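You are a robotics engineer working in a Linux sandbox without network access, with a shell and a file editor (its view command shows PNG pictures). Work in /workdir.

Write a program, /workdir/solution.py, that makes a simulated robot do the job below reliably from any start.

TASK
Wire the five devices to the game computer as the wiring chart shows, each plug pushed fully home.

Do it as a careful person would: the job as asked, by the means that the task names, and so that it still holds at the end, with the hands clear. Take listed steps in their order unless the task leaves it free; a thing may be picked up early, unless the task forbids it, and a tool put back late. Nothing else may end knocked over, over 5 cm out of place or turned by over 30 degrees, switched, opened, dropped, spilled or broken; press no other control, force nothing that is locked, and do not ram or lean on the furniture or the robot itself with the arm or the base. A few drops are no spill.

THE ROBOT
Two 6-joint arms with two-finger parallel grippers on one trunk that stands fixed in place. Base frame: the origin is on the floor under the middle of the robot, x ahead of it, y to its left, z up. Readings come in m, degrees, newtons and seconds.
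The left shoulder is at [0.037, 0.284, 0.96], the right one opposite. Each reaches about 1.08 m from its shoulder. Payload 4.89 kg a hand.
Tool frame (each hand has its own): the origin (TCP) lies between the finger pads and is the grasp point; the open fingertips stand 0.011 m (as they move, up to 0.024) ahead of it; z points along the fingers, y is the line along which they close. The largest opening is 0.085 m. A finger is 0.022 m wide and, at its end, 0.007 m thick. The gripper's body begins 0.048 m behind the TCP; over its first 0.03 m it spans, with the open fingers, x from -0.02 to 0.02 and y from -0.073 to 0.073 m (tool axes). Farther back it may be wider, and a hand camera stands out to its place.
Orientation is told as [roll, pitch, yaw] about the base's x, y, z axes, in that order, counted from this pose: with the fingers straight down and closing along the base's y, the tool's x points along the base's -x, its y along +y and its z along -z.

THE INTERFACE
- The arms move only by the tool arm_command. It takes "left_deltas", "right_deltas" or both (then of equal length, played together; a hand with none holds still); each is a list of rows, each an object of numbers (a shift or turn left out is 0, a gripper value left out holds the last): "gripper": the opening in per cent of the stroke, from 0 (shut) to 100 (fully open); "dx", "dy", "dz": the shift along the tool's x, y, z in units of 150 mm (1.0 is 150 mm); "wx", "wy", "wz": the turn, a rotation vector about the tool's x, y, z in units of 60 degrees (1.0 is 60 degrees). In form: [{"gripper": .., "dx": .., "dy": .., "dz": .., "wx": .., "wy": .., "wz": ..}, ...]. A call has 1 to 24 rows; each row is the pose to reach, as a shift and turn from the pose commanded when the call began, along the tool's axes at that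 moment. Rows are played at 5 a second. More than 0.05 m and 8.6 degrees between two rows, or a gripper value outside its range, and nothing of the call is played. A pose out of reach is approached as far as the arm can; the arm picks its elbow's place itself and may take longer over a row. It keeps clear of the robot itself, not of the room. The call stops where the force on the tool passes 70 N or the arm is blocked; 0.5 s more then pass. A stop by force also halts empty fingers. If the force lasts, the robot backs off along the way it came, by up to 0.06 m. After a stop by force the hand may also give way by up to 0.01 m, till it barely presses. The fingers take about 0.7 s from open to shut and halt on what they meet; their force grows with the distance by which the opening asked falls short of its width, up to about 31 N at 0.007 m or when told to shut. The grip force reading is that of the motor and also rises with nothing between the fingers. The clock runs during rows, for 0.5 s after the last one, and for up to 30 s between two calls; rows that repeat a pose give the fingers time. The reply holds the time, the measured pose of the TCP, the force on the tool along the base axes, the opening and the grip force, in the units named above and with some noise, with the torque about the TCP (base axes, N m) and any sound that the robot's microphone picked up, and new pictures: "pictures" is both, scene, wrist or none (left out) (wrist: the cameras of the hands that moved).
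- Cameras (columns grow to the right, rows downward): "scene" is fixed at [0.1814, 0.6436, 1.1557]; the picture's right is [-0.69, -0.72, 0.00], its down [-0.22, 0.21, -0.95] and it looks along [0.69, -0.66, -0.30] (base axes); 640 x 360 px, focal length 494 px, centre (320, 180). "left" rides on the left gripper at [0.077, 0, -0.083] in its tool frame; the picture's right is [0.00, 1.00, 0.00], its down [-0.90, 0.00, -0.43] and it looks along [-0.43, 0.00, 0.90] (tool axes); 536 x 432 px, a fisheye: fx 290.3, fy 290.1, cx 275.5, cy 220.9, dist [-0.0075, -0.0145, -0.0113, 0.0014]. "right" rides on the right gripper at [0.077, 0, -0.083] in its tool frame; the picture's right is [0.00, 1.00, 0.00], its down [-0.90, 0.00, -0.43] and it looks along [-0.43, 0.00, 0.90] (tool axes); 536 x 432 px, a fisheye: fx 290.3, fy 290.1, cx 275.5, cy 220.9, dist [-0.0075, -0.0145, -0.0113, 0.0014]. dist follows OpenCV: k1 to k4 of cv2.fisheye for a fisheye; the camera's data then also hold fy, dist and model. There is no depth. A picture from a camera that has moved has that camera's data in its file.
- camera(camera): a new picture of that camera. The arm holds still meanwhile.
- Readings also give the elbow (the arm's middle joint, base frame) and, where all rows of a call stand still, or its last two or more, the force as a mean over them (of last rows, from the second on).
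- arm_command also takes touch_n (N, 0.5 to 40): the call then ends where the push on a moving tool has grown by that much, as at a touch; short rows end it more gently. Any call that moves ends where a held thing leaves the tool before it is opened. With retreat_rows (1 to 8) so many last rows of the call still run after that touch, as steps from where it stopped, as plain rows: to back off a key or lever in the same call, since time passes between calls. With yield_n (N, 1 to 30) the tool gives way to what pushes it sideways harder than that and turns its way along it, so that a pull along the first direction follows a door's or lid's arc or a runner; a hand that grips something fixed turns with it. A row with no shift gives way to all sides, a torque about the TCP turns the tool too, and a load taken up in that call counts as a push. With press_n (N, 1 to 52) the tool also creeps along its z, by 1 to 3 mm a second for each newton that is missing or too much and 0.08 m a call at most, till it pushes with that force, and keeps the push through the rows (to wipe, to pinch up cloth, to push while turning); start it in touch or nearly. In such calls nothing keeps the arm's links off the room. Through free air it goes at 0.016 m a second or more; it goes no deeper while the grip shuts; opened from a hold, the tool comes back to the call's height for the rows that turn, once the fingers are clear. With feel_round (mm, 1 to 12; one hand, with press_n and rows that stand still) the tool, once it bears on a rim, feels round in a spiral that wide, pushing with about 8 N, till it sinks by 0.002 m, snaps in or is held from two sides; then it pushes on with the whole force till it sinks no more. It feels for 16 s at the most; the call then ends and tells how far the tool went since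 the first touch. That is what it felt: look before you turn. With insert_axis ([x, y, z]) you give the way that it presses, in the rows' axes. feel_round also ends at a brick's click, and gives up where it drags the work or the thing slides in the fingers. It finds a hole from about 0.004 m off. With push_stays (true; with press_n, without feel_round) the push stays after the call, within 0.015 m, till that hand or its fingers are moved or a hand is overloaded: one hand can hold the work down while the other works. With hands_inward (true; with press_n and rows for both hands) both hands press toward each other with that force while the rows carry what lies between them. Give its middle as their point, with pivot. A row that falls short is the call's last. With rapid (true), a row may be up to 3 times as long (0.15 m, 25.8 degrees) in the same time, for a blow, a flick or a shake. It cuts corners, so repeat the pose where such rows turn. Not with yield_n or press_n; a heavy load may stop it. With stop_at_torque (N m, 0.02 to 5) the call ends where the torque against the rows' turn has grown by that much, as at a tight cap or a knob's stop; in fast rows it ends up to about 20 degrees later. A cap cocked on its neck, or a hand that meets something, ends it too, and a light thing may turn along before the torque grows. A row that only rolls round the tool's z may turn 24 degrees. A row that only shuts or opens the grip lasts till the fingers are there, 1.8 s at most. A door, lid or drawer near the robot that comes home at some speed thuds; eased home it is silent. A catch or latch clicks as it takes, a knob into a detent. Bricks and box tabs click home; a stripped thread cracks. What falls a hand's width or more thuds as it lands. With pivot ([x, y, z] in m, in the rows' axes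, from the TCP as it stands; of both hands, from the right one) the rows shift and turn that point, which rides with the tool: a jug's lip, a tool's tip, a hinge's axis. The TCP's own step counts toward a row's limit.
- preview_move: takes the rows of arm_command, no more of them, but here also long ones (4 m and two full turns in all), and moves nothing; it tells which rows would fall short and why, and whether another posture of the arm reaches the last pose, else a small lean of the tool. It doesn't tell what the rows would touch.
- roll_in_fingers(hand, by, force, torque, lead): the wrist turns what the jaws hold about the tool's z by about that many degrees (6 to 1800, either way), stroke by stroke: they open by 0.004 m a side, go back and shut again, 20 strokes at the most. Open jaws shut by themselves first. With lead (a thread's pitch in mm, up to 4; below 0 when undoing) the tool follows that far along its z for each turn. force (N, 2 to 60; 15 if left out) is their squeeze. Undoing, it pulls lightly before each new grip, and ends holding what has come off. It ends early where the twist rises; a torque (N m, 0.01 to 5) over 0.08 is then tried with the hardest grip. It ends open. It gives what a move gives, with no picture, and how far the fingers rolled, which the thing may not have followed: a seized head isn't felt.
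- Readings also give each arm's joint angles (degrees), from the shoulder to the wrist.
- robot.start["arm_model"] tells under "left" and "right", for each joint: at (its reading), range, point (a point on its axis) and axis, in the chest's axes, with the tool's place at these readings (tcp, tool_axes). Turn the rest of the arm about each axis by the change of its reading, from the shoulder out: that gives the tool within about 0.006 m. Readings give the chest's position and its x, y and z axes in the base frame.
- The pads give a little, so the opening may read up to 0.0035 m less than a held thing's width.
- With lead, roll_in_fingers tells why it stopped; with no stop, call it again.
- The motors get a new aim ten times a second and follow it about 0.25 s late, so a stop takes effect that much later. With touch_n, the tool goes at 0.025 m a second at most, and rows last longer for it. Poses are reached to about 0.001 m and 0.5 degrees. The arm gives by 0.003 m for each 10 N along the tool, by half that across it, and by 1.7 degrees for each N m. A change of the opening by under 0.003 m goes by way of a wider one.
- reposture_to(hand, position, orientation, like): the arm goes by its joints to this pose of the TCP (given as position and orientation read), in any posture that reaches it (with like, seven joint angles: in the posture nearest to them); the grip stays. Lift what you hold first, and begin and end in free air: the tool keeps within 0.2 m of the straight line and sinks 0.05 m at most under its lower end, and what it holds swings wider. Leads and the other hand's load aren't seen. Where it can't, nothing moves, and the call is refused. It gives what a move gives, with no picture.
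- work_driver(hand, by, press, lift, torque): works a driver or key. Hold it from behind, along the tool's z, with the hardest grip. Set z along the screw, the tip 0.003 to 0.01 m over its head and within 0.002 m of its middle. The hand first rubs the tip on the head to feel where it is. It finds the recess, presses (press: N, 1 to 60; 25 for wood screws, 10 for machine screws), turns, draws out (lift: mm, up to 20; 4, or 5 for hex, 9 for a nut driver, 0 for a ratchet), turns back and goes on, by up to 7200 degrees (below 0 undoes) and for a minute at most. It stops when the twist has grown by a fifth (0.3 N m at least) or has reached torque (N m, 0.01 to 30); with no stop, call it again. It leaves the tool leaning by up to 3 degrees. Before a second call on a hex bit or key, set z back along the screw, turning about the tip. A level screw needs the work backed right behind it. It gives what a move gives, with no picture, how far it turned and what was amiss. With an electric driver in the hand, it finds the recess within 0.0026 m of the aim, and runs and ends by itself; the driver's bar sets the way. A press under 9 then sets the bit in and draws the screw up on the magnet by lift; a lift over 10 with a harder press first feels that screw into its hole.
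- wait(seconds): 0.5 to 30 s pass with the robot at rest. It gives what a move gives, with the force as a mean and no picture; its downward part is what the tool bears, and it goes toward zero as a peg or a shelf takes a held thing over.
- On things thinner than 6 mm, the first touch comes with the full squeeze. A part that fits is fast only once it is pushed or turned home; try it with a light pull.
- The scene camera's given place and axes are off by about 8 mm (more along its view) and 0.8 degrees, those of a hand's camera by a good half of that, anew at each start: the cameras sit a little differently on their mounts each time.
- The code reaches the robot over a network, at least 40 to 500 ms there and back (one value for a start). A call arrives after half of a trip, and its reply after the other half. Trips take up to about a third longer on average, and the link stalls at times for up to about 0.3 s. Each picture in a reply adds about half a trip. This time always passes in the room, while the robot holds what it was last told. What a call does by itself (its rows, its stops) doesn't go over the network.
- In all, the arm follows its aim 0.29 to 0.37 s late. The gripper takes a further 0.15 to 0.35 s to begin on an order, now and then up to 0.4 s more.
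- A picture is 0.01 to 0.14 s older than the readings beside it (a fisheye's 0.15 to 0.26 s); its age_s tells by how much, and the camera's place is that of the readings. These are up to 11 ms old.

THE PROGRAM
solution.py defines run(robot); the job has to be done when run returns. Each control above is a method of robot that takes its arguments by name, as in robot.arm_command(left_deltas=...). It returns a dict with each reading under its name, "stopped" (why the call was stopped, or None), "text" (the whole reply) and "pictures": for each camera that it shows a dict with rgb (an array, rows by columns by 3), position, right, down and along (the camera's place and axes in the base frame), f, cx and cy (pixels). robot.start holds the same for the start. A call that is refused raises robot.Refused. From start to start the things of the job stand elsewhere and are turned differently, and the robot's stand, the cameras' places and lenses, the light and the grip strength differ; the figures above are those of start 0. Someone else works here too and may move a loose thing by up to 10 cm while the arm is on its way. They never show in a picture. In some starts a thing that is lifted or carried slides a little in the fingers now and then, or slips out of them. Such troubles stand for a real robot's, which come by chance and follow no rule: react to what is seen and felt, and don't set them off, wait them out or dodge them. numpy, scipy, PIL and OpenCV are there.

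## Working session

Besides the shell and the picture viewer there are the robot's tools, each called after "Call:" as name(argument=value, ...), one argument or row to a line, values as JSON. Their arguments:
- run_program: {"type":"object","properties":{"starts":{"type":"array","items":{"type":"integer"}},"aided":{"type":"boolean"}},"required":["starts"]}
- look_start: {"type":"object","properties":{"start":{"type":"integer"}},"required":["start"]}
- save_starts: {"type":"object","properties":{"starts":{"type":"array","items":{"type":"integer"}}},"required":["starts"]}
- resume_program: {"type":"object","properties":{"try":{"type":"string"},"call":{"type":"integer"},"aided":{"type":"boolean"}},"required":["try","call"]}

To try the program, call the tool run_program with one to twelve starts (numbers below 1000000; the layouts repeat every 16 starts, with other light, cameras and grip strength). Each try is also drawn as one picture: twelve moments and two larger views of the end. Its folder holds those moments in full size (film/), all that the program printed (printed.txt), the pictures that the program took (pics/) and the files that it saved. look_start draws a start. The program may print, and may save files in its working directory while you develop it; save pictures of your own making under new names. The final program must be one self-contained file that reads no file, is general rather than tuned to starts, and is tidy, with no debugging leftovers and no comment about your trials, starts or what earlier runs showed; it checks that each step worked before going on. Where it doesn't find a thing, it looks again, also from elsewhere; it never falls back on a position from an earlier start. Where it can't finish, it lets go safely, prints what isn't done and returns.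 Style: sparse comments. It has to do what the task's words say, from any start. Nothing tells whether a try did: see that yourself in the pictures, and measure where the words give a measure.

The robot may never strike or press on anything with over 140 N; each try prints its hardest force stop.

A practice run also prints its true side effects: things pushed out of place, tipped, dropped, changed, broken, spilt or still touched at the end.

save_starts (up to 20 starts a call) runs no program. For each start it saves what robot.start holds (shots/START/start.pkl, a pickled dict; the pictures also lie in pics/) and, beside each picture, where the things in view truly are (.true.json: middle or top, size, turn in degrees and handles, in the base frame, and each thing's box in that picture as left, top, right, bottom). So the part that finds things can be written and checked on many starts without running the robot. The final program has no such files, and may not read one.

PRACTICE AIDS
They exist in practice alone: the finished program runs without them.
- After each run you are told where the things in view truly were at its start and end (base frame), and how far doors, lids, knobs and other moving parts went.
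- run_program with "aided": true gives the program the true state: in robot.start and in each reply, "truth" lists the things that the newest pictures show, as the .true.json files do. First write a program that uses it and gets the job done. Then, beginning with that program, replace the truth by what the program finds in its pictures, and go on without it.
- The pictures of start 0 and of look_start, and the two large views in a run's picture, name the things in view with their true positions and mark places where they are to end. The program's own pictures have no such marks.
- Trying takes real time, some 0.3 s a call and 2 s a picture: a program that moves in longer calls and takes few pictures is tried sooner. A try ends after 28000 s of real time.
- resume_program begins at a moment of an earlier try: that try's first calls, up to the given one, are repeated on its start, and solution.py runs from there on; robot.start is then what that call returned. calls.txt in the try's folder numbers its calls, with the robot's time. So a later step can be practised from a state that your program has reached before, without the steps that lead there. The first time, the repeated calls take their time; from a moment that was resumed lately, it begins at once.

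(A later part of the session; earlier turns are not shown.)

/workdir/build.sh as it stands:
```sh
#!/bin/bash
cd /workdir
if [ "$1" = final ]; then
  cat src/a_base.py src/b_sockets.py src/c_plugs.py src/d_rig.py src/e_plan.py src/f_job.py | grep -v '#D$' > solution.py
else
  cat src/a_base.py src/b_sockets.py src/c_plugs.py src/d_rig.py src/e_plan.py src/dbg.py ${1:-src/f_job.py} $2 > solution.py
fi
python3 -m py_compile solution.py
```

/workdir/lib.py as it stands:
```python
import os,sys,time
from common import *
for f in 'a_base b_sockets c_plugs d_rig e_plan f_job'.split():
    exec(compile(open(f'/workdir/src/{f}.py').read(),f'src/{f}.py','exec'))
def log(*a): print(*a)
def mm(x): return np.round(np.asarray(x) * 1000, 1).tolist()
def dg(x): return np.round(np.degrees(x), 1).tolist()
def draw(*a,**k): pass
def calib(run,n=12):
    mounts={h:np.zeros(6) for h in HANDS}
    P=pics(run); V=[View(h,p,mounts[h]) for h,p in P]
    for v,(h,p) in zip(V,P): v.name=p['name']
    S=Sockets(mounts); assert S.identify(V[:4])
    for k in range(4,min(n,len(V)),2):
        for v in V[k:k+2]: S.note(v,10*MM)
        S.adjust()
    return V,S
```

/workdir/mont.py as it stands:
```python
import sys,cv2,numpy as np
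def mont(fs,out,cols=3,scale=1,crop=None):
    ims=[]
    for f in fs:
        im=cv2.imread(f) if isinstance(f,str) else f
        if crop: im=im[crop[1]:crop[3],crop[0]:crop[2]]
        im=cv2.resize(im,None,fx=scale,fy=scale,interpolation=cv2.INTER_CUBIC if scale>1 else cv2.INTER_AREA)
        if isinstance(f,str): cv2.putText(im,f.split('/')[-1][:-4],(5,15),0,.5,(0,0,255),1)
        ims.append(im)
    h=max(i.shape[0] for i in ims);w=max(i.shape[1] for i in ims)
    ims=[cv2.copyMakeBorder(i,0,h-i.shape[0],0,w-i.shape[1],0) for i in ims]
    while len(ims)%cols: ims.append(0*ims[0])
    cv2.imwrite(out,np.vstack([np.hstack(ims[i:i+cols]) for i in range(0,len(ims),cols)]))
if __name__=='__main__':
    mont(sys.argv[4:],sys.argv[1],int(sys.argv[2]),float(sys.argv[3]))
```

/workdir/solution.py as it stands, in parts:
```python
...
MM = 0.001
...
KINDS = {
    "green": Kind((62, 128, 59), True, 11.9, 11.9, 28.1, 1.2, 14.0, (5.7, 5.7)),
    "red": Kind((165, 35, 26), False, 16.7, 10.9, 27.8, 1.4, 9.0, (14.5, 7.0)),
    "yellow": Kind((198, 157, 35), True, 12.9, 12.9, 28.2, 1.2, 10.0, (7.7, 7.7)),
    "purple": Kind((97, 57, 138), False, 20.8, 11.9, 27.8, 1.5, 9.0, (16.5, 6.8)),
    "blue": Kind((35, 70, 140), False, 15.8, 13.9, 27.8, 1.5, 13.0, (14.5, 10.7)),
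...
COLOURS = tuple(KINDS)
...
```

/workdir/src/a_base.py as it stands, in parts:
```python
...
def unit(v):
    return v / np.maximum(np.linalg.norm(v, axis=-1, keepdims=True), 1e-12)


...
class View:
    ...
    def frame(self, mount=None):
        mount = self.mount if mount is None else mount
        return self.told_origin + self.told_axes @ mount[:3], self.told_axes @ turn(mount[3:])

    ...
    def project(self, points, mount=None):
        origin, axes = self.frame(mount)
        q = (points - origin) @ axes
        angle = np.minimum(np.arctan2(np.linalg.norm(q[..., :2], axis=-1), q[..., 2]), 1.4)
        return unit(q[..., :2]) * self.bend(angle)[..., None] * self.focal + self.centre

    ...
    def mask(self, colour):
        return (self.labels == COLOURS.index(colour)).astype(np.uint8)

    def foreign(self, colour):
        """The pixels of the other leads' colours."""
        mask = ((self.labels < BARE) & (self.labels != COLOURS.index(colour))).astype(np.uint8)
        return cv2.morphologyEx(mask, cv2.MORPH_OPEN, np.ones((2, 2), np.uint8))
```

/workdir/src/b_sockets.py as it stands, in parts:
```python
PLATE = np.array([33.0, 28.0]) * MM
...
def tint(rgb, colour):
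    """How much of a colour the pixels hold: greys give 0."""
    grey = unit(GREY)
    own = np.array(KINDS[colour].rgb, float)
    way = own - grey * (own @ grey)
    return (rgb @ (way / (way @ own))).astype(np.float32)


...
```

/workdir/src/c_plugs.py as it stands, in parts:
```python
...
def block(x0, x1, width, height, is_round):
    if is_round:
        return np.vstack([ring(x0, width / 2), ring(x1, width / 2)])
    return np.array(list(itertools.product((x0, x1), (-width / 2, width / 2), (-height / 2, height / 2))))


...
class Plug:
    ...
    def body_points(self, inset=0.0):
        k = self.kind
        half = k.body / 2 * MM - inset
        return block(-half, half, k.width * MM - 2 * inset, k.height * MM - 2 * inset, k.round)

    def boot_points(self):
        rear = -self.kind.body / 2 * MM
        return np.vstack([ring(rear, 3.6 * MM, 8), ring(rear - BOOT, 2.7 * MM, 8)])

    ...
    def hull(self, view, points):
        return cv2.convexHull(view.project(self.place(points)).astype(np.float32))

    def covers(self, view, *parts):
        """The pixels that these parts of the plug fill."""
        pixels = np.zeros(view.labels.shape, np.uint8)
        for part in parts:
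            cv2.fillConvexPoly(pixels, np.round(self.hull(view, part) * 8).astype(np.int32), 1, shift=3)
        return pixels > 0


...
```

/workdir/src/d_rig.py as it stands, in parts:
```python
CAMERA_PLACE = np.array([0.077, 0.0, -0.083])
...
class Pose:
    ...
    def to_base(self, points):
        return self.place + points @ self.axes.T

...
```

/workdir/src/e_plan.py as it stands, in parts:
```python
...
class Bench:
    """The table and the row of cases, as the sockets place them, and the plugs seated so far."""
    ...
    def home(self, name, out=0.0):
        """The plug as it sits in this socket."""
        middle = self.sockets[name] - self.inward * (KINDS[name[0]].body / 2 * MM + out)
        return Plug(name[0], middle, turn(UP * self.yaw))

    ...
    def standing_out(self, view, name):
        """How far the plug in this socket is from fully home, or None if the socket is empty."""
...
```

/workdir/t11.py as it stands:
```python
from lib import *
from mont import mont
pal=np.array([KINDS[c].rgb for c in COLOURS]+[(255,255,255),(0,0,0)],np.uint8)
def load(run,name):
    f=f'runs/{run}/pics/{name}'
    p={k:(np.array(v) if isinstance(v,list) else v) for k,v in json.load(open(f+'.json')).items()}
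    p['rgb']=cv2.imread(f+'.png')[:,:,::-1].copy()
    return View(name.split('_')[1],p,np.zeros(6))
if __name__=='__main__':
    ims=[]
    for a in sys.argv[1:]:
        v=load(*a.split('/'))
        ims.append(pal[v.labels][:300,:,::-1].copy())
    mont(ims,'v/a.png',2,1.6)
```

View /workdir/v/a.png

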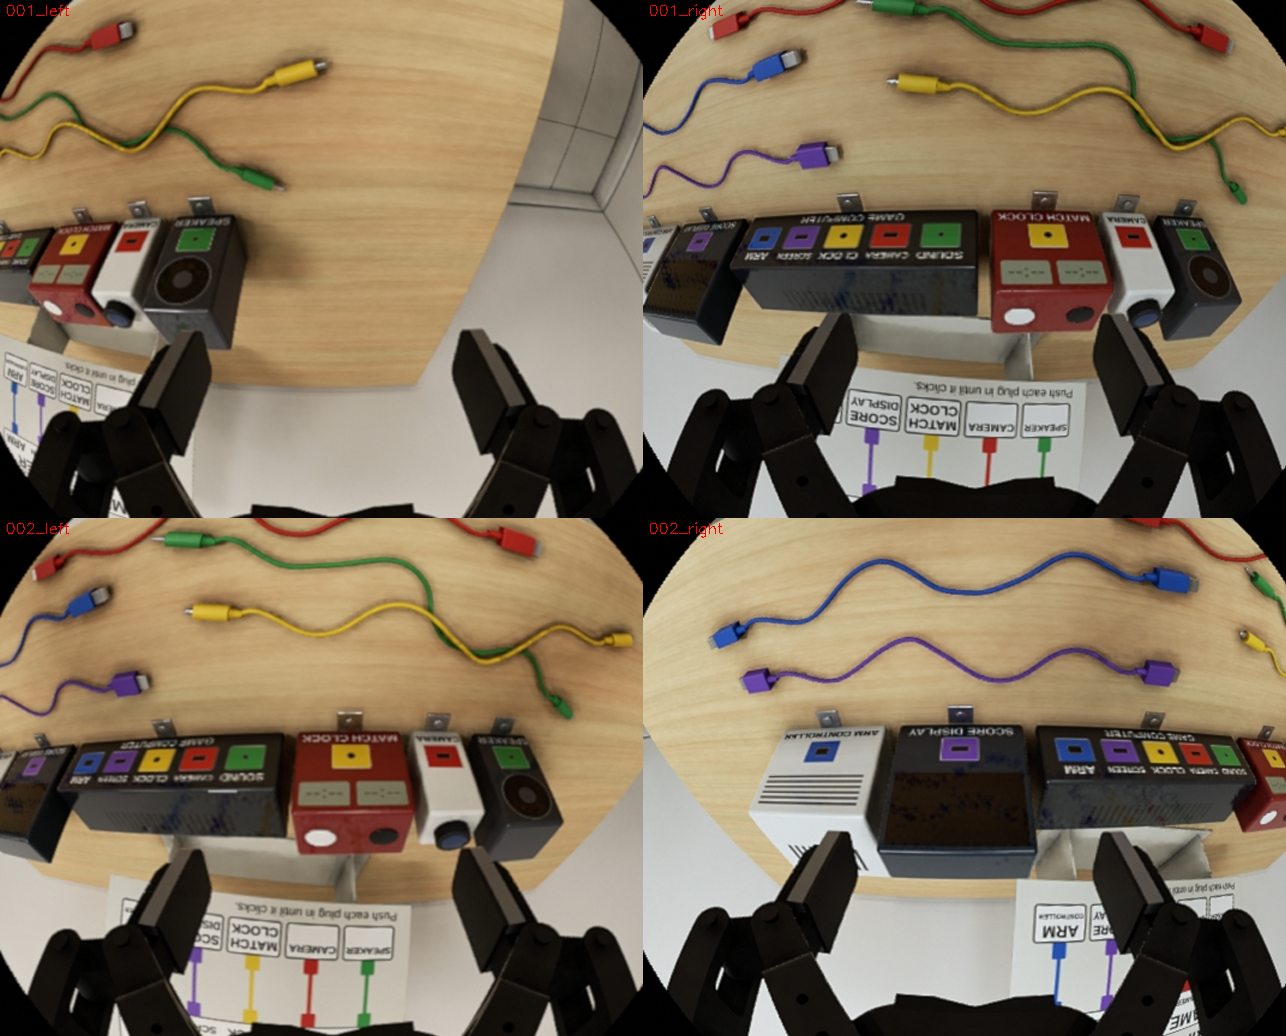

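```bash
cd /workdir; ./build.sh
```

```text
(no output)
```

Call:
run_program(
  starts=[17,18,19,21,22,24],
)

```text
start 17: the program crashed; ended at 186 s after 69 calls; force stops 0; side effects: none; picture: runs/008_start17/film.png
truly, at the start (base frame, m): green lead middle [0.824, 0.337, 0.743]; green plug middle [0.86, 0.152, 0.746], turned -169.0 degrees; green plug middle [0.788, 0.521, 0.746], turned 11.0 degrees; red lead middle [0.698, 0.203, 0.743]; red plug middle [0.7, 0.018, 0.745], turned -179.0 degrees; red plug middle [0.696, 0.389, 0.745], turned 1.0 degrees; yellow lead middle [0.734, 0.365, 0.743]; yellow plug middle [0.74, 0.18, 0.746], turned -178.0 degrees; yellow plug middle [0.729, 0.551, 0.746], turned 2.0 degrees; purple lead middle [0.825, -0.164, 0.743]; purple plug middle [0.823, 0.021, 0.746], turned 1.0 degrees; purple plug middle [0.827, -0.35, 0.746], turned -179.0 degrees; blue lead middle [0.744, -0.137, 0.743]; blue plug middle [0.78, 0.048, 0.747], turned -11.0 degrees; blue plug middle [0.709, -0.321, 0.747], turned 169.0 degrees
truly, at the end (base frame, m): green lead middle [0.777, 0.298, 0.751]; green plug middle [0.878, 0.172, 0.776], turned -90.0 degrees; green plug middle [0.772, 0.482, 0.746], turned -11.0 degrees; red lead middle [0.742, 0.22, 0.751]; red plug middle [0.875, 0.126, 0.777], turned -90.0 degrees; red plug middle [0.696, 0.389, 0.745], turned 0.0 degrees; yellow lead middle [0.765, 0.205, 0.75]; yellow plug middle [0.876, 0.08, 0.776], turned -90.0 degrees; yellow plug middle [0.73, 0.386, 0.747], turned 3.0 degrees; purple lead middle [0.825, -0.164, 0.743]; purple plug middle [0.823, 0.021, 0.746], turned 1.0 degrees; purple plug middle [0.827, -0.35, 0.746], turned -179.0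 degrees; blue lead middle [0.762, -0.129, 0.753]; blue plug middle [0.877, -0.012, 0.777], turned -90.0 degrees; blue plug middle [0.711, -0.309, 0.747], turned 170.0 degrees; wiring chart middle [1.125, 0.072, 0.926], turned -81.0 degrees
Traceback (most recent call last):
  File "solution.py", line 1445, in run
    undone = Job(rig, find_sockets(rig)).wire()
  File "solution.py", line 1425, in wire
    if len(bench.seated) < len(bench.sockets) and (step := self.next_step()):
                                                           ~~~~~~~~~~~~~~^^
  File "solution.py", line 1195, in next_step
    step = self.best_step(plug, view, name, mate) if name[1] == "computer" or rank < best_rank else None
           ~~~~~~~~~~~~~~^^^^^^^^^^^^^^^^^^^^^^^^
  File "solution.py", line 1180, in best_step
    for s in steps: log('  option %.1f' % s.cost, '%.1f' % s.grasp.cost, name, mm(bench.local(s.grasp.pose.place)[:2]), dg(s.grasp.pose.angles()), s.grasp.hand, 'fit' * s.grasp.fit_to_insert, 'cord' * s.by_cord, 'tow' * (s.stuck is not None))  #D
                                                                                                                                                                 ~~~~~~^~~~~~~~~~~~~~~~~~~~~~~
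TypeError: can't multiply sequence by non-int of type 'numpy.bool'

start 18: the program ran to its end; ended at 456 s after 170 calls; force stops 0; side effects: none; picture: runs/008_start18/film.png
truly, at the start (base frame, m): green lead middle [0.795, 0.147, 0.743]; green plug middle [0.802, -0.041, 0.746], turned -178.0 degrees; green plug middle [0.787, 0.334, 0.746], turned 2.0 degrees; red lead middle [0.624, 0.028, 0.743]; red plug middle [0.635, -0.151, 0.745], turned -179.0 degrees; red plug middle [0.633, 0.209, 0.745], turned -11.0 degrees; yellow lead middle [0.677, 0.131, 0.743]; yellow plug middle [0.663, -0.053, 0.746], turned 175.0 degrees; yellow plug middle [0.69, 0.315, 0.746], turned -3.0 degrees; purple lead middle [0.772, -0.39, 0.743]; purple plug middle [0.76, -0.205, 0.746], turned 4.0 degrees; purple plug middle [0.785, -0.575, 0.746], turned -176.0 degrees; blue lead middle [0.734, -0.293, 0.743]; blue plug middle [0.766, -0.108, 0.747], turned -9.0 degrees; blue plug middle [0.71, -0.479, 0.747], turned 171.0 degrees
truly, at the end (base frame, m): green lead middle [0.749, 0.1, 0.76]; green plug middle [0.828, -0.028, 0.776], turned -90.0 degrees; green plug middle [0.826, 0.225, 0.776], turned -89.0 degrees; red lead middle [0.742, 0.041, 0.764]; red plug middle [0.825, -0.074, 0.776], turned -91.0 degrees; red plug middle [0.825, 0.152, 0.777], turned -90.0 degrees; yellow lead middle [0.736, -0.029, 0.758]; yellow plug middle [0.826, -0.12, 0.776], turned -90.0 degrees; yellow plug middle [0.826, 0.067, 0.776], turned -90.0 degrees; purple lead middle [0.731, -0.254, 0.761]; purple plug middle [0.825, -0.166, 0.777], turned -90.0 degrees; purple plug middle [0.825, -0.317, 0.777], turned -90.0 degrees; blue lead middle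 [0.746, -0.325, 0.762]; blue plug middle [0.827, -0.212, 0.776], turned -90.0 degrees; blue plug middle [0.827, -0.45, 0.777], turned -90.0 degrees; wiring chart middle [1.108, -0.191, 0.926], turned -109.0 degrees
All ten plugs are home.

start 19: the program ran to its end; ended at 449 s after 157 calls; force stops 0; side effects: none; picture: runs/008_start19/film.png
truly, at the start (base frame, m): green lead middle [0.857, 0.202, 0.743]; green plug middle [0.862, 0.015, 0.746], turned 178.0 degrees; green plug middle [0.875, 0.39, 0.746], turned -2.0 degrees; red lead middle [0.789, 0.18, 0.743]; red plug middle [0.785, -0.005, 0.745], turned 179.0 degrees; red plug middle [0.792, 0.366, 0.745], turned -1.0 degrees; yellow lead middle [0.727, 0.197, 0.743]; yellow plug middle [0.743, 0.013, 0.746], turned -175.0 degrees; yellow plug middle [0.711, 0.383, 0.746], turned 5.0 degrees; purple lead middle [0.772, -0.308, 0.743]; purple plug middle [0.815, -0.13, 0.746], turned -5.0 degrees; purple plug middle [0.731, -0.486, 0.746], turned 174.0 degrees; blue lead middle [0.766, -0.327, 0.744]; blue plug middle [0.75, -0.14, 0.747], turned 2.0 degrees; blue plug middle [0.792, -0.513, 0.747], turned -174.0 degrees
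truly, at the end (base frame, m): green lead middle [0.799, 0.152, 0.759]; green plug middle [0.878, 0.022, 0.776], turned -90.0 degrees; green plug middle [0.878, 0.275, 0.776], turned -90.0 degrees; red lead middle [0.793, 0.088, 0.766]; red plug middle [0.875, -0.024, 0.777], turned -90.0 degrees; red plug middle [0.875, 0.202, 0.777], turned -90.0 degrees; yellow lead middle [0.786, 0.027, 0.757]; yellow plug middle [0.875, -0.07, 0.775], turned -89.0 degrees; yellow plug middle [0.876, 0.117, 0.776], turned -90.0 degrees; purple lead middle [0.782, -0.198, 0.759]; purple plug middle [0.876, -0.116, 0.776], turned -90.0 degrees; purple plug middle [0.875, -0.267, 0.777], turned -90.0 degrees; blue lead middle [0.796, -0.278, 0.758]; blue plug middle [0.877, -0.162, 0.776], turned -90.0 degrees; blue plug middle [0.878, -0.4, 0.776], turned -90.0 degrees; wiring chart middle [1.159, -0.101, 0.926], turned -86.0 degrees
red lead: stopped in row 8 (left hand): the held thing left the tool; the commanded pose is now the measured one
All ten plugs are home.

start 21: the program ran to its end; ended at 396 s after 149 calls; force stops 0; side effects: none; picture: runs/008_start21/film.png
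truly, at the start (base frame, m): green lead middle [0.78, 0.36, 0.743]; green plug middle [0.81, 0.175, 0.746], turned -171.0 degrees; green plug middle [0.75, 0.546, 0.746], turned 9.0 degrees; red lead middle [0.682, 0.209, 0.744]; red plug middle [0.691, 0.023, 0.745], turned -177.0 degrees; red plug middle [0.669, 0.394, 0.745], turned 4.0 degrees; yellow lead middle [0.709, 0.273, 0.745]; yellow plug middle [0.723, 0.088, 0.746], turned -175.0 degrees; yellow plug middle [0.688, 0.458, 0.746], turned 7.0 degrees; purple lead middle [0.795, -0.175, 0.743]; purple plug middle [0.776, 0.01, 0.746], turned 9.0 degrees; purple plug middle [0.831, -0.356, 0.746], turned -171.0 degrees; blue lead middle [0.658, -0.098, 0.743]; blue plug middle [0.651, 0.09, 0.747], turned 2.0 degrees; blue plug middle [0.665, -0.285, 0.747], turned -178.0 degrees
truly, at the end (base frame, m): green lead middle [0.75, 0.302, 0.761]; green plug middle [0.828, 0.172, 0.776], turned -91.0 degrees; green plug middle [0.828, 0.425, 0.776], turned -90.0 degrees; red lead middle [0.742, 0.236, 0.765]; red plug middle [0.825, 0.126, 0.777], turned -89.0 degrees; red plug middle [0.825, 0.352, 0.776], turned -90.0 degrees; yellow lead middle [0.736, 0.179, 0.759]; yellow plug middle [0.826, 0.08, 0.776], turned -90.0 degrees; yellow plug middle [0.825, 0.267, 0.777], turned -90.0 degrees; purple lead middle [0.736, -0.057, 0.762]; purple plug middle [0.825, 0.034, 0.777], turned -89.0 degrees; purple plug middle [0.825, -0.117, 0.777], turned -90.0 degrees; blue lead middle [0.745, -0.121, 0.76]; blue plug middle [0.827, -0.012, 0.776], turned -90.0 degrees; blue plug middle [0.827, -0.249, 0.777], turned -91.0 degrees; wiring chart middle [1.09, 0.202, 0.926], turned -88.0 degrees
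All ten plugs are home.

start 22: the program ran to its end; ended at 444 s after 169 calls; force stops 0; side effects: none; picture: runs/008_start22/film.png
truly, at the start (base frame, m): green lead middle [0.657, 0.01, 0.743]; green plug middle [0.645, -0.178, 0.746], turned 176.0 degrees; green plug middle [0.669, 0.197, 0.746], turned -4.0 degrees; red lead middle [0.754, 0.097, 0.743]; red plug middle [0.752, -0.089, 0.745], turned 179.0 degrees; red plug middle [0.756, 0.282, 0.745], turned -1.0 degrees; yellow lead middle [0.702, -0.002, 0.743]; yellow plug middle [0.694, -0.187, 0.746], turned 177.0 degrees; yellow plug middle [0.711, 0.184, 0.746], turned -3.0 degrees; purple lead middle [0.809, -0.4, 0.745]; purple plug middle [0.79, -0.213, 0.746], turned 10.0 degrees; purple plug middle [0.855, -0.578, 0.746], turned -170.0 degrees; blue lead middle [0.775, -0.351, 0.743]; blue plug middle [0.744, -0.166, 0.747], turned 9.0 degrees; blue plug middle [0.805, -0.536, 0.747], turned -171.0 degrees
truly, at the end (base frame, m): green lead middle [0.749, 0.101, 0.764]; green plug middle [0.828, -0.028, 0.776], turned -90.0 degrees; green plug middle [0.828, 0.225, 0.776], turned -90.0 degrees; red lead middle [0.746, 0.041, 0.764]; red plug middle [0.825, -0.074, 0.776], turned -90.0 degrees; red plug middle [0.825, 0.152, 0.776], turned -90.0 degrees; yellow lead middle [0.736, -0.027, 0.757]; yellow plug middle [0.826, -0.12, 0.776], turned -90.0 degrees; yellow plug middle [0.826, 0.067, 0.776], turned -90.0 degrees; purple lead middle [0.727, -0.23, 0.769]; purple plug middle [0.825, -0.166, 0.776], turned -91.0 degrees; purple plug middle [0.825, -0.317, 0.776], turned 91.0 degrees; blue lead middle [0.746, -0.331, 0.758]; blue plug middle [0.827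, -0.212, 0.776], turned -90.0 degrees; blue plug middle [0.827, -0.45, 0.777], turned -90.0 degrees; wiring chart middle [1.081, -0.148, 0.926], turned -77.0 degrees
All ten plugs are home.

start 24: the program ran to its end; ended at 431 s after 158 calls; force stops 0; side effects: none; picture: runs/008_start24/film.png
truly, at the start (base frame, m): green lead middle [0.801, 0.252, 0.743]; green plug middle [0.815, 0.065, 0.746], turned -177.0 degrees; green plug middle [0.797, 0.44, 0.746], turned 3.0 degrees; red lead middle [0.74, 0.231, 0.743]; red plug middle [0.74, 0.045, 0.745], turned 180.0 degrees; red plug middle [0.74, 0.416, 0.745], turned 0.0 degrees; yellow lead middle [0.682, 0.137, 0.743]; yellow plug middle [0.675, -0.049, 0.746], turned 178.0 degrees; yellow plug middle [0.688, 0.322, 0.746], turned -2.0 degrees; purple lead middle [0.812, -0.293, 0.743]; purple plug middle [0.807, -0.106, 0.746], turned 7.0 degrees; purple plug middle [0.853, -0.474, 0.746], turned -173.0 degrees; blue lead middle [0.685, -0.246, 0.743]; blue plug middle [0.639, -0.064, 0.747], turned 14.0 degrees; blue plug middle [0.731, -0.428, 0.747], turned -166.0 degrees
truly, at the end (base frame, m): green lead middle [0.75, 0.201, 0.759]; green plug middle [0.828, 0.072, 0.776], turned -90.0 degrees; green plug middle [0.828, 0.325, 0.776], turned -90.0 degrees; red lead middle [0.744, 0.14, 0.765]; red plug middle [0.825, 0.026, 0.776], turned -90.0 degrees; red plug middle [0.825, 0.252, 0.777], turned -90.0 degrees; yellow lead middle [0.735, 0.074, 0.759]; yellow plug middle [0.825, -0.02, 0.777], turned -90.0 degrees; yellow plug middle [0.825, 0.167, 0.777], turned -90.0 degrees; purple lead middle [0.73, -0.151, 0.761]; purple plug middle [0.825, -0.066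, 0.777], turned -89.0 degrees; purple plug middle [0.825, -0.216, 0.777], turned -91.0 degrees; blue lead middle [0.743, -0.228, 0.767]; blue plug middle [0.827, -0.112, 0.777], turned -90.0 degrees; blue plug middle [0.827, -0.35, 0.777], turned -91.0 degrees; wiring chart middle [1.067, 0.051, 0.926], turned -85.0 degrees
All ten plugs are home.
```

```bash
cd /workdir; for s in 17 18 19 21 22 24; do echo "== $s"; grep -h '^STEP\|^MISHAP\|^clicked\|^PUSH\|^put down' runs/008_start$s/out.txt | cut -c1-90 | sed 's/^STEP/\nSTEP/' | tr '\n' ' ' | sed 's/STEP/\n/g; s/np.str_//g' | cut -c1-200; echo; grep -h '^inspect' runs/008_start$s/out.txt | awk '{printf "%s%s=%.1f ", substr($2,3,1), substr($3,2,1), $4*1000}'; echo; done
```

```text
== 17
 
 green None left cord put down 0.6 [140.6, 235.2, 25.6] [-0.1, -3.0, -55.1]  
 yellow ('yellow', 'computer') left  clicked True out 0.0 0.002 13.0  
 green ('green', 'computer') left  clicked True out 0.0 0.0 16.9  
 red ('red', 'computer') left  clicked True out 0.0 -0.0005 9.4  
 blue ('blue', 'computer') right  clicked True out 0.0 -0.002 14.6 


== 18
 
 green None left cord put down 0.7 [131.5, 237.5, 27.0] [-0.0, -15.0, -39.0]  
 red ('red', 'computer') right  clicked True out 0.0 -0.0005 9.8  
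 green ('green', 'computer') left  clicked True out 0.0 -0.0005 18.1  
 blue ('blue', 'computer') right  clicked True out 0.0 -0.0015 14.2  
 yellow ('yellow', 'computer') left  clicked True out 0.0 0.01 14.1  
 purple None right cord put down 0.6 [136.2, -90.4, 25.5] [-0.0, -2.9, 82.3]  
 purple ('purple', 'computer') right  put down 0.2 [141.7, -19.0, 27.1] [-0.1, -13.0, -112.9]  
 purple ('purple', 'computer') right  clicked True out 0.0 -0.0015 9.0  
 yellow ('yellow', 'device') left  clicked True out 0.0 0.0035 14.2  
 red ('red', 'device') left  clicked True out 0.0 -0.0015 10.3  
 green ('green', 'device') left  clicked True out 0.0 0.002 14.5  
 blue ('blue', 'device') right  clicked True out 0.0 -0.0015 14.8  
 purple ('purple', 'device') right  clicked True out 0.0 0.004 9.6 

bd=-2.0 pd=-0.5 yd=-1.5 rc=-0.5 pc=-0.5 gc=0.0 rd=-0.5 bc=0.0 yc=1.0 gd=-1.5 
== 19
 
 green None left cord put down 1.5 [120.5, 306.6, 27.4] [0.0, -28.1, -52.3]  
 purple ('purple', 'computer') right  clicked True out 0.0 0.0 8.3  
 blue ('blue', 'computer') right  clicked True out 0.0 0.001 11.6  
 green ('green', 'computer') left  clicked True out 0.0 -0.0005 17.8  
 red ('red', 'computer') left  MISHAP stopped in row 8 (left hand): the held thing left the tool; the commanded pose is n  
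 red ('red', 'computer') left  clicked True out 0.0 0.0 9.3  
 yellow ('yellow', 'computer') right  clicked True out 0.0 0.0025 11.8  
 blue ('blue', 'device') right  clicked True out 0.0 0.0 13.8  
 purple ('purple', 'device') right  clicked True out 0.0 0.0 8.8  
 yellow ('yellow', 'device') left  clicked True out 0.0 0.0015 13.8  
 red ('red', 'device') left  clicked True out 0.0 -0.002 11.7  
 green ('green', 'device') left  clicked True out 0.0 0.0005 15.8 

gc=0.0 rc=0.0 pd=0.5 yd=-0.5 bd=-1.0 gd=-1.0 yc=0.5 pc=-0.5 rd=0.5 bc=-0.5 
== 21
 
 green None left cord put down 0.8 [145.5, 238.6, 27.0] [-0.0, -15.1, -56.9]  
 green ('green', 'computer') left  clicked True out 0.0 0.0025 15.7  
 yellow ('yellow', 'computer') left  clicked True out 0.0 0.0 10.6  
 red ('red', 'computer') left  clicked True out 0.0 -0.002 8.8  
 purple ('purple', 'computer') right  clicked True out 0.0 -0.001 8.7  
 blue ('blue', 'computer') left  clicked True out 0.0 -0.002 14.0  
 purple ('purple', 'device') right  clicked True out 0.0 -0.0015 9.1  
 blue ('blue', 'device') right  clicked True out 0.0 -0.0015 14.5  
 green ('green', 'device') left  clicked True out 0.0 0.001 15.0  
 yellow ('yellow', 'device') left  clicked True out 0.0 -0.0005 10.8  
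 red ('red', 'device') left  clicked True out 0.0 -0.0005 8.8 

bc=-2.0 gc=0.0 bd=-2.0 gd=-1.5 yc=-1.0 yd=-0.5 rc=0.0 pc=-1.5 rd=0.0 pd=-1.5 
== 22
 
 purple None right cord put down 0.9 [140.2, -172.7, 27.4] [0.0, -28.0, -40.4]  
 red ('red', 'computer') right  clicked True out 0.0 0.001 6.9  
 blue ('blue', 'computer') right  clicked True out 0.0 -0.0005 12.6  
 yellow ('yellow', 'computer') right  clicked True out 0.0 0.0145 13.0  
 green ('green', 'computer') right  clicked True out 0.0 0.0005 16.9  
 purple ('purple', 'computer') right  clicked True out 0.0 -0.001 8.6  
 red ('red', 'device') left  clicked True out 0.0 -0.001 9.8  
 yellow ('yellow', 'device') left  clicked True out 0.0 0.009000000000000001 12.3  
 green ('green', 'device') left  clicked True out 0.0 0.002 17.2  
 blue ('blue', 'device') right  put down 0.3 [73.2, -411.5, 26.9] [-0.0, -13.0, 94.0]  
 blue ('blue', 'device') right  clicked True out 0.0 0.017 15.1  
 purple None right cord put down 1.2 [122.3, -106.8, 25.6] [-0.1, -3.0, -46.8]  
 purple ('purple', 'device') right  clicked True out 0.0 0.008 7.7 

rc=-0.5 yd=-1.0 gd=-0.5 pd=0.0 yc=-1.0 gc=0.0 pc=-0.5 bc=-1.0 rd=0.0 bd=-2.0 
== 24
 
 purple None right cord put down 0.5 [98.8, -150.5, 27.4] [-0.1, -28.0, 42.6]  
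 green None left cord put down 1.9 [160.4, 195.9, 27.4] [-0.0, -28.0, -50.0]  
 purple ('purple', 'computer') right  clicked True out 0.0 -0.0015 8.3  
 blue ('blue', 'computer') right  clicked True out 0.0 -0.002 14.7  
 green ('green', 'computer') left  clicked True out 0.0 -0.0005 15.0  
 red ('red', 'computer') left  clicked True out 0.0 -0.0005 7.4  
 yellow ('yellow', 'computer') left  clicked True out 0.0 0.001 11.9  
 yellow ('yellow', 'device') left  clicked True out 0.0 0.0005 11.3  
 purple ('purple', 'device') right  clicked True out 0.0 -0.002 7.6  
 blue ('blue', 'device') right  clicked True out 0.0 -0.001 13.5  
 green ('green', 'device') left  clicked True out 0.0 0.0 16.5  
 red ('red', 'device') left  clicked True out 0.0 -0.002 9.0 

rd=-0.5 yd=-0.5 pd=0.0 gd=-0.5 bc=-1.5 rc=-0.5 yc=-1.5 gc=-1.0 pc=-0.5 bd=-1.5 
```

View /workdir/runs/008_start22/film.png

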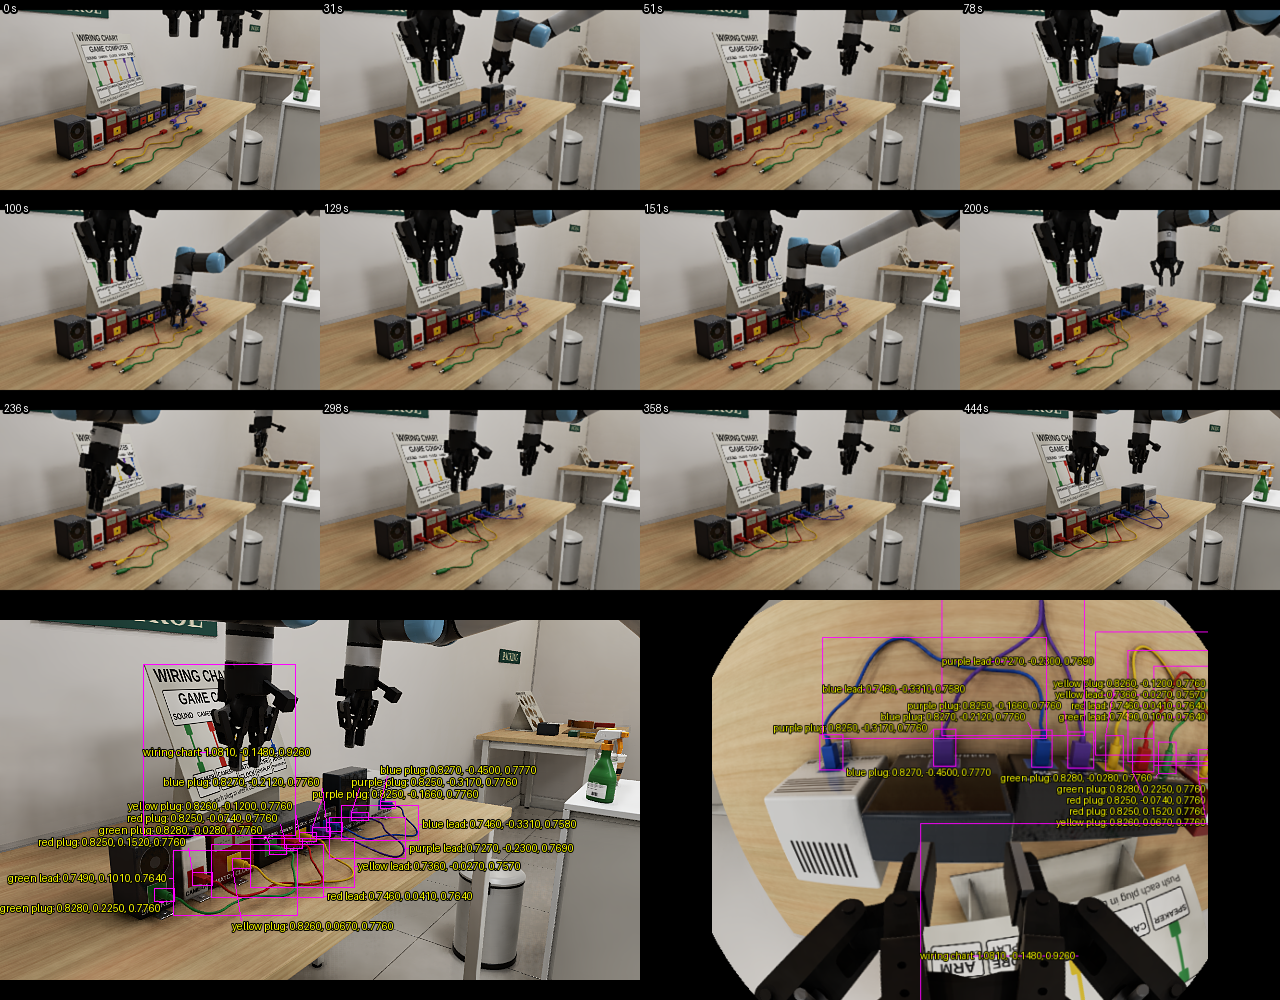

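```bash
cd /workdir; cat > t15.py <<'E'
from t11 import *
def tool(v):
    o,a=v.frame(); y=a[:,0]; look=a[:,2]; down=a[:,1]
    x=-0.4325*look-0.9016*down; z=0.9016*look-0.4325*down
    R=np.array([x,y,z]).T
    return Pose(v.told_origin-R@CAMERA_PLACE,R)
def pressed(run):
    V,S=calib(run); B=Bench(S); out=[]
    for v in V[12:]:
        P=tool(v); t=P.to_base(np.array([0,0,.021]))
        n=min(B.sockets,key=lambda n:np.linalg.norm(B.sockets[n]-t))
        if np.linalg.norm(B.sockets[n]-t)<0.027: out.append((v,n,B))
    return out
if __name__=='__main__':
    ims=[]; allv=[]
    for s in (18,19,21,22,24):
        for v,n,B in pressed(f'008_start{s}'):
            allv.append((v,n,B))
            o=B.standing_out(v,n)
            if o is None or o>0.003:
                c=v.project(B.home(n).middle).astype(int); sl=np.s_[c[1]-90:c[1]+60,c[0]-65:c[0]+65]
                a=np.clip(v.rgb,0,255).astype(np.uint8)[:,:,::-1].copy(); b=pal[v.labels][:,:,::-1].copy()
                for pl,col in ((B.home(n),(255,255,0)),(B.home(n,o),(255,0,255))):
                    cv2.polylines(b,[pl.hull(v,pl.body_points()).astype(np.int32)],True,col,1)
                ims+=[a[sl],b[sl]]; print(s,v.name,n,o)
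    mont(ims,'v/a.png',6,2)
    pickle.dump([(v.__dict__,n,{k:x for k,x in B.__dict__.items()}) for v,n,B in allv],open('v/pressed.pkl','wb'))
E
python3 t15.py
```

```text
18 090_left ('yellow', 'computer') 0.01
18 147_left ('yellow', 'device') 0.0035
18 205_right ('purple', 'device') 0.004
22 073_right ('yellow', 'computer') 0.0145
22 137_left ('yellow', 'device') 0.009000000000000001
22 179_right ('blue', 'device') 0.017
22 204_right ('purple', 'device') 0.008
```

View /workdir/v/a.png

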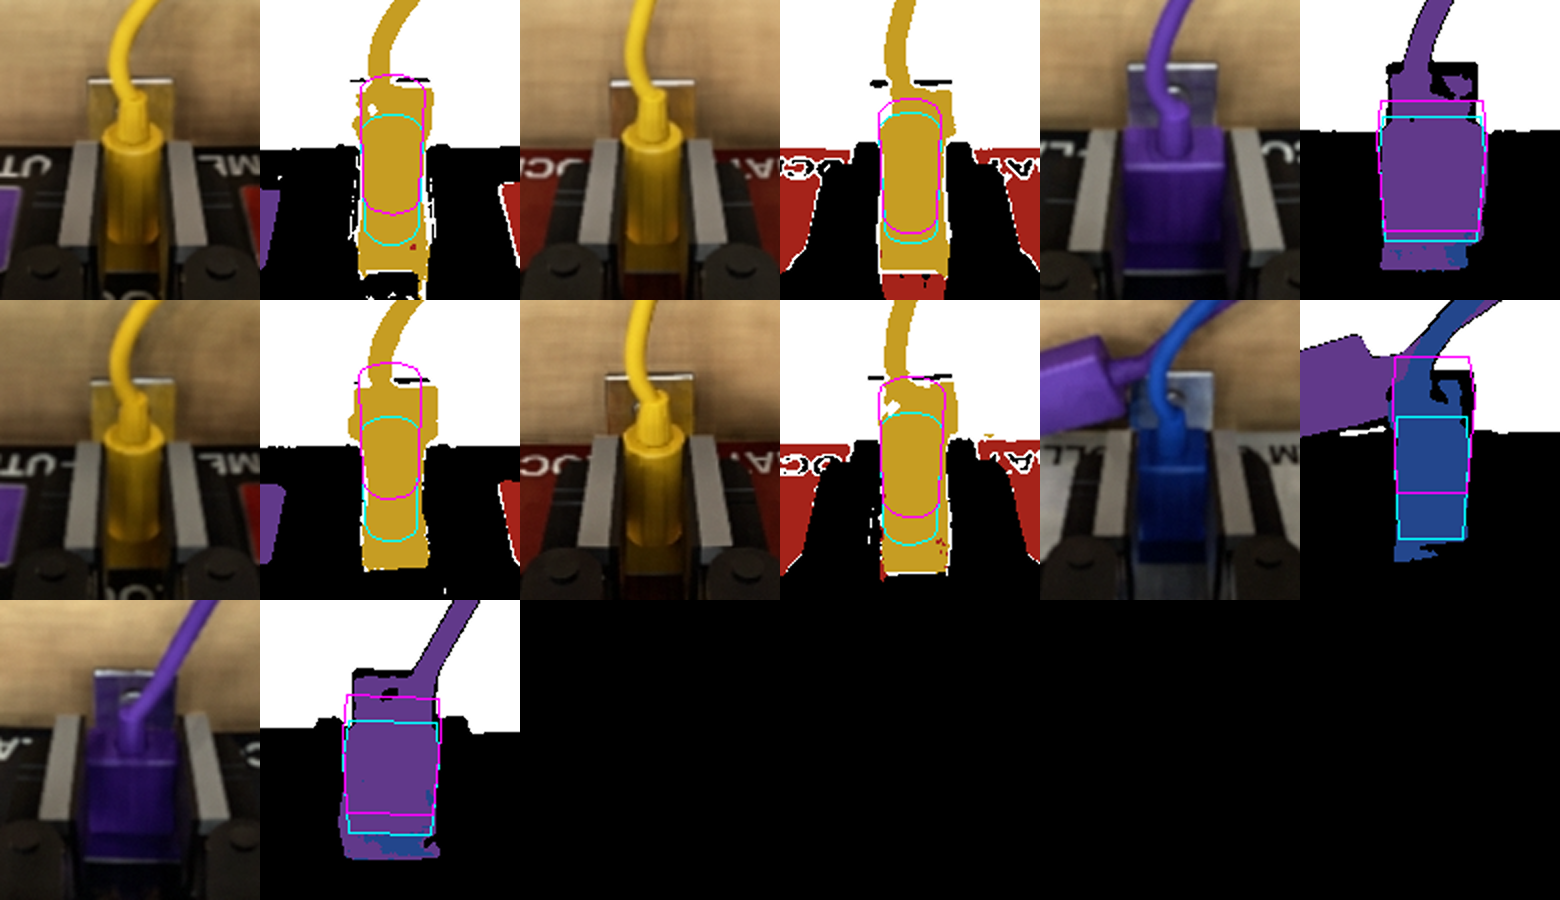

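```bash
cd /workdir; cat > t16.py <<'E'
from t15 import *
def mk(cls,d):
    o=cls.__new__(cls); o.__dict__.update(d); return o
D=[(mk(View,v),n,mk(Bench,b)) for v,n,b in pickle.load(open('v/pressed.pkl','rb'))]
if not os.path.exists('v/ends.pkl'):
    E=[]
    for s in (17,18,19,21,22,24):
        V,S=calib(f'008_start{s}'); B=Bench(S)
        E.append(([v.__dict__ for v in V[-2:]],[v.__dict__ for v in V[10:14]],B.__dict__))
    pickle.dump(E,open('v/ends.pkl','wb'))
E=[([mk(View,v) for v in a],[mk(View,v) for v in e],mk(Bench,b)) for a,e,b in pickle.load(open('v/ends.pkl','rb'))]
def so(self,view,name,thr):
    kind=KINDS[name[0]]
    purity=tint(unit(view.rgb+2.0),name[0])*np.linalg.norm(kind.rgb)
    votes=np.where(view.mask(name[0]),np.clip((purity-thr)/0.15,-1,1),view.foreign(name[0])-1.0)
    plate = self.home(name, -kind.body / 2 * MM)
    votes[plate.covers(view, block(0.0, 0.0, *(PLATE + 3 * MM), False))] = 0.0
    outs = np.arange(-2, plate.kind.tip + 5, 0.5) * MM
    shapes = [self.home(name, out).covers(view, plate.body_points(0.5 * MM), plate.boot_points()) for out in outs]
    best = np.argmax([votes[shape].sum() for shape in shapes])
    return outs[best]*1000, votes[shapes[best]].sum()/abs(votes[shapes[best]]).sum()
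for thr in (0.5,0.65,0.75,0.85):
    print('thr',thr)
    for c in COLOURS:
        r=np.array([so(B,v,n,thr) for v,n,B in D if n[0]==c])
        e=np.array([so(B,min(a,key=lambda v:np.linalg.norm(v.frame()[0]-B.sockets[n])),n,thr) for a,_,B in E[1:] for n in B.sockets if n[0]==c])
        z=np.array([so(B,min(a,key=lambda v:np.linalg.norm(v.frame()[0]-B.sockets[n])),n,thr) for _,a,B in E for n in B.sockets if n[0]==c])
        print(' ',c,'near',r[:,0].min(),r[:,0].max(),'%.2f'%r[:,1].min(),'| far',e[:,0].min(),e[:,0].max(),'%.2f'%e[:,1].min(),'| empty %.2f'%z[:,1].max())
E
python3 t16.py
```

```text
thr 0.5
  green near -1.0 2.0 0.74 | far -2.0 -0.5 0.86 | empty -0.39
  red near -2.0 1.0 0.92 | far -1.0 0.0 0.87 | empty -0.98
  yellow near -0.5 14.5 0.68 | far -1.5 1.0 0.86 | empty -0.96
  purple near -2.0 8.0 0.42 | far -2.0 -0.5 0.82 | empty -0.85
  blue near -2.0 0.5 0.91 | far -2.0 -0.5 0.75 | empty -1.00
thr 0.65
  green near -1.0 1.0 0.74 | far -2.0 -0.5 0.76 | empty -0.43
  red near -2.0 1.0 0.89 | far -1.5 0.0 0.86 | empty -0.99
  yellow near -0.5 14.5 0.68 | far -1.5 1.0 0.86 | empty -0.96
  purple near -2.0 8.0 0.38 | far -2.0 -0.5 0.70 | empty -0.89
  blue near -2.0 0.5 0.88 | far -2.0 -1.5 0.62 | empty -1.00
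thr 0.75
  green near -1.5 0.5 0.72 | far -2.0 -1.5 0.69 | empty -0.50
  red near -2.0 0.0 0.83 | far -2.0 -0.5 0.82 | empty -1.00
  yellow near -1.0 14.5 0.72 | far -2.0 0.0 0.89 | empty -0.98
  purple near -2.0 7.0 0.35 | far -2.0 -1.5 0.57 | empty -0.92
  blue near -2.0 -0.5 0.87 | far -2.0 -2.0 0.50 | empty -1.00
thr 0.85
  green near -2.0 0.0 0.67 | far -2.0 -1.5 0.59 | empty -0.83
  red near -2.0 0.0 0.70 | far -2.0 -1.0 0.69 | empty -1.00
  yellow near -1.5 10.0 0.79 | far -2.0 -1.5 0.75 | empty -0.98
  purple near -2.0 4.500000000000001 0.31 | far -2.0 -1.5 0.17 | empty -0.96
  blue near -2.0 -0.5 0.81 | far -2.0 -2.0 0.00 | empty -1.00
```

```bash
cd /workdir; grep -n -B12 -A22 MISHAP runs/008_start19/out.txt | cut -c1-250; echo; for s in 17 18 19 21 22 24; do grep -h '^   call' runs/008_start$s/out.txt | grep -v press_n | python3 -c "
import sys,re,numpy as np
for l in sys.stdin:
    F=np.array(eval(re.search(r'F (\[.*?\])',l).group(1)))
    if np.linalg.norm(F)>5 or 'heard' in l or 'stopped' in l: print($s,l[:230].rstrip())
"; done
```

```text
121-  option 0.0 0.0 ('yellow', 'computer') [147.6, 91.3] [-0.0, -13.0, -85.3] right fit  
122-STEP red ('red', 'computer') left 
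123-   call 175.5 left 15 err [0.8, -0.7, -0.6] [0.1, -0.0, 0.1] F [-0.4, -0.1, -0.5] w 30.4 {}  
124-   call 175.5 right 15 err [-0.9, -0.1, 0.4] [-0.2, -0.1, 0.1] F [-0.5, 0.6, 0.6] w 29.9 {}  
125-   call 177.6 left 6 err [-0.2, 0.0, 0.3] [-0.0, -0.1, 0.3] F [0.3, -0.1, -0.1] w 30.4 {}  
126-hover [105.6, 64.1, 6.5] -90.9 pitch 0.5 0.99  grasp 0.0 [105.4, 73.8, 26.2] [0.0, -13.0, -90.9] 29.8 True
127-   call 180.1 left 4 err [0.4, -0.1, 0.4] [-0.0, -0.1, 0.2] F [-0.5, 0.1, 0.1] w 30.4 {}  
128-   call 181.8 left 3 err [0.7, 0.1, 0.2] [0.0, 0.0, -0.3] F [-0.3, -0.4, 1.2] w 30.4 {'touch_n': 14}  
129-   call 183.3 left 1 err [0.1, -0.1, 0.9] [-0.0, -0.0, -0.2] F [-0.5, 0.3, 2.8] w 17.0 {}  
130-held [-3.7, 0.0, 21.5] moved [-1.3, 0.0, -0.2] [-0.1, 1.2, -0.2] fringe 1.21 score 0.61
131-corded 0.60
132-   call 186.2 left 22 err [-35.5, 22.9, 28.6] [0.1, 0.6, -74.7] F [0.3, -0.4, 0.1] w 0.0 {} stopped in row 8 (left hand): the held thing left the tool; the commanded pose is now the measured one 
133:MISHAP stopped in row 8 (left hand): the held thing left the tool; the commanded pose is now the measured one
134-   call 187.9 left 1 err [0.0, -0.1, 0.1] [0.0, 0.0, 0.0] F [0.8, 1.2, -0.1] w 10.1 {}  
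135-   call 190.4 left 8 err [-0.0, -0.1, -0.1] [-0.0, -0.0, -0.0] F [0.5, 1.3, 0.2] w 10.1 {}  
136-   call 194.9 left 15 err [-0.3, -0.4, 0.3] [0.0, -0.1, 0.2] F [-0.1, 0.7, -0.2] w 34.8 {}  
137-   call 194.9 right 15 err [-0.7, -0.3, 0.2] [-0.2, 0.1, -0.1] F [0.3, 0.1, -0.1] w 35.0 {}  
138-loose {'green': [([52.0, 395.8], 72.2, 0.93, '')], 'red': [([100.6, 62.7], -89.8, 0.95, ''), ([97.6, 436.1], 89.0, 0.93, '')], 'yellow': [([146.6, 81.8], -85.1, 0.93, ''), ([178.6, 452.5], 96.6, 0.9, '')], 'purple': [([153.8, -349.2], -96.8, 0.85
139-  option 3.0 0.0 ('red', 'computer') [100.6, 72.4] [0.0, -13.0, -89.8] left fit  
140-  option 0.0 0.0 ('yellow', 'computer') [147.5, 91.4] [0.0, -13.0, -85.1] right fit  
141-STEP red ('red', 'computer') left 
142-   call 200.9 left 14 err [-0.2, -0.7, -0.6] [0.0, -0.2, 0.1] F [0.7, 0.3, -0.6] w 29.9 {}  
143-   call 200.9 right 14 err [-0.9, 0.6, 0.1] [-0.1, -0.3, 0.1] F [0.5, -0.7, 0.1] w 29.8 {}  
144-   call 203.1 left 6 err [-0.7, 0.2, 0.5] [0.1, -0.2, 0.1] F [0.1, -0.1, 0.1] w 29.9 {}  
145-hover [101.9, 63.3, 6.6] -90.9 pitch -0.9 0.99  grasp 0.0 [101.8, 72.9, 26.2] [0.0, -13.0, -90.9] 29.9 True
146-   call 205.5 left 4 err [-0.2, -1.0, -0.4] [0.1, -0.1, 0.2] F [0.1, 0.0, -0.4] w 29.9 {}  
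147-   call 207.2 left 2 err [-1.1, -0.3, 0.2] [0.1, -0.1, 0.2] F [0.1, -0.1, 0.2] w 29.9 {'touch_n': 14}  
148-   call 208.8 left 1 err [-0.7, -0.2, 0.7] [0.1, -0.1, -0.4] F [-0.6, -0.2, 2.2] w 16.8 {}  
149-held [-4.1, -0.6, 21.1] moved [-0.7, -0.6, 0.1] [0.1, -0.6, 0.2] fringe 1.09 score 0.48
150-corded 0.64
151-   call 214.6 left 21 err [0.5, 0.2, -0.4] [0.0, 0.0, -0.3] F [-1.1, 0.3, 0.1] w 17.1 {}  
152-held [-4.4, 0.1, 21.9] moved [0.4, 0.8, -0.6] [-0.1, 0.6, -0.2] fringe 1.02 score 0.63
153-   call 216.7 left 4 err [-0.3, 0.2, -0.5] [-0.1, -0.1, -0.1] F [0.5, 0.4, 0.1] w 17.1 {}  
154-tip [4.3, 0.1, -0.4]
155-   call 232.7 left 10 err [14.7, -0.7, 2.6] [0.2, 3.6, 1.2] F [-1.3, 0.2, 0.6] w 17.1 {'press_n': 20, 'insert_axis': [-0.9709037802579018, -0.00036485659489592255, 0.23946965645062712], 'feel_round': 3} stopped in row 10 (left hand): it sank and 

19    call 186.2 left 22 err [-35.5, 22.9, 28.6] [0.1, 0.6, -74.7] F [0.3, -0.4, 0.1] w 0.0 {} stopped in row 8 (left hand): the held thing left the tool; the commanded pose is now the measured one
19    call 393.4 left 3 err [-0.3, 0.3, 2.0] [-0.1, -0.1, 0.1] F [-0.5, 0.4, 5.4] w 24.1 {'touch_n': 14}
21    call 306.2 left 1 err [-0.2, -1.0, 0.6] [0.0, -0.0, -0.2] F [-1.0, 1.4, 5.7] w 11.9 {}
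22    call 244.2 left 1 err [0.0, 0.5, 0.4] [-0.1, -0.0, -0.0] F [-1.0, 0.6, 6.7] w 16.8 {}
```

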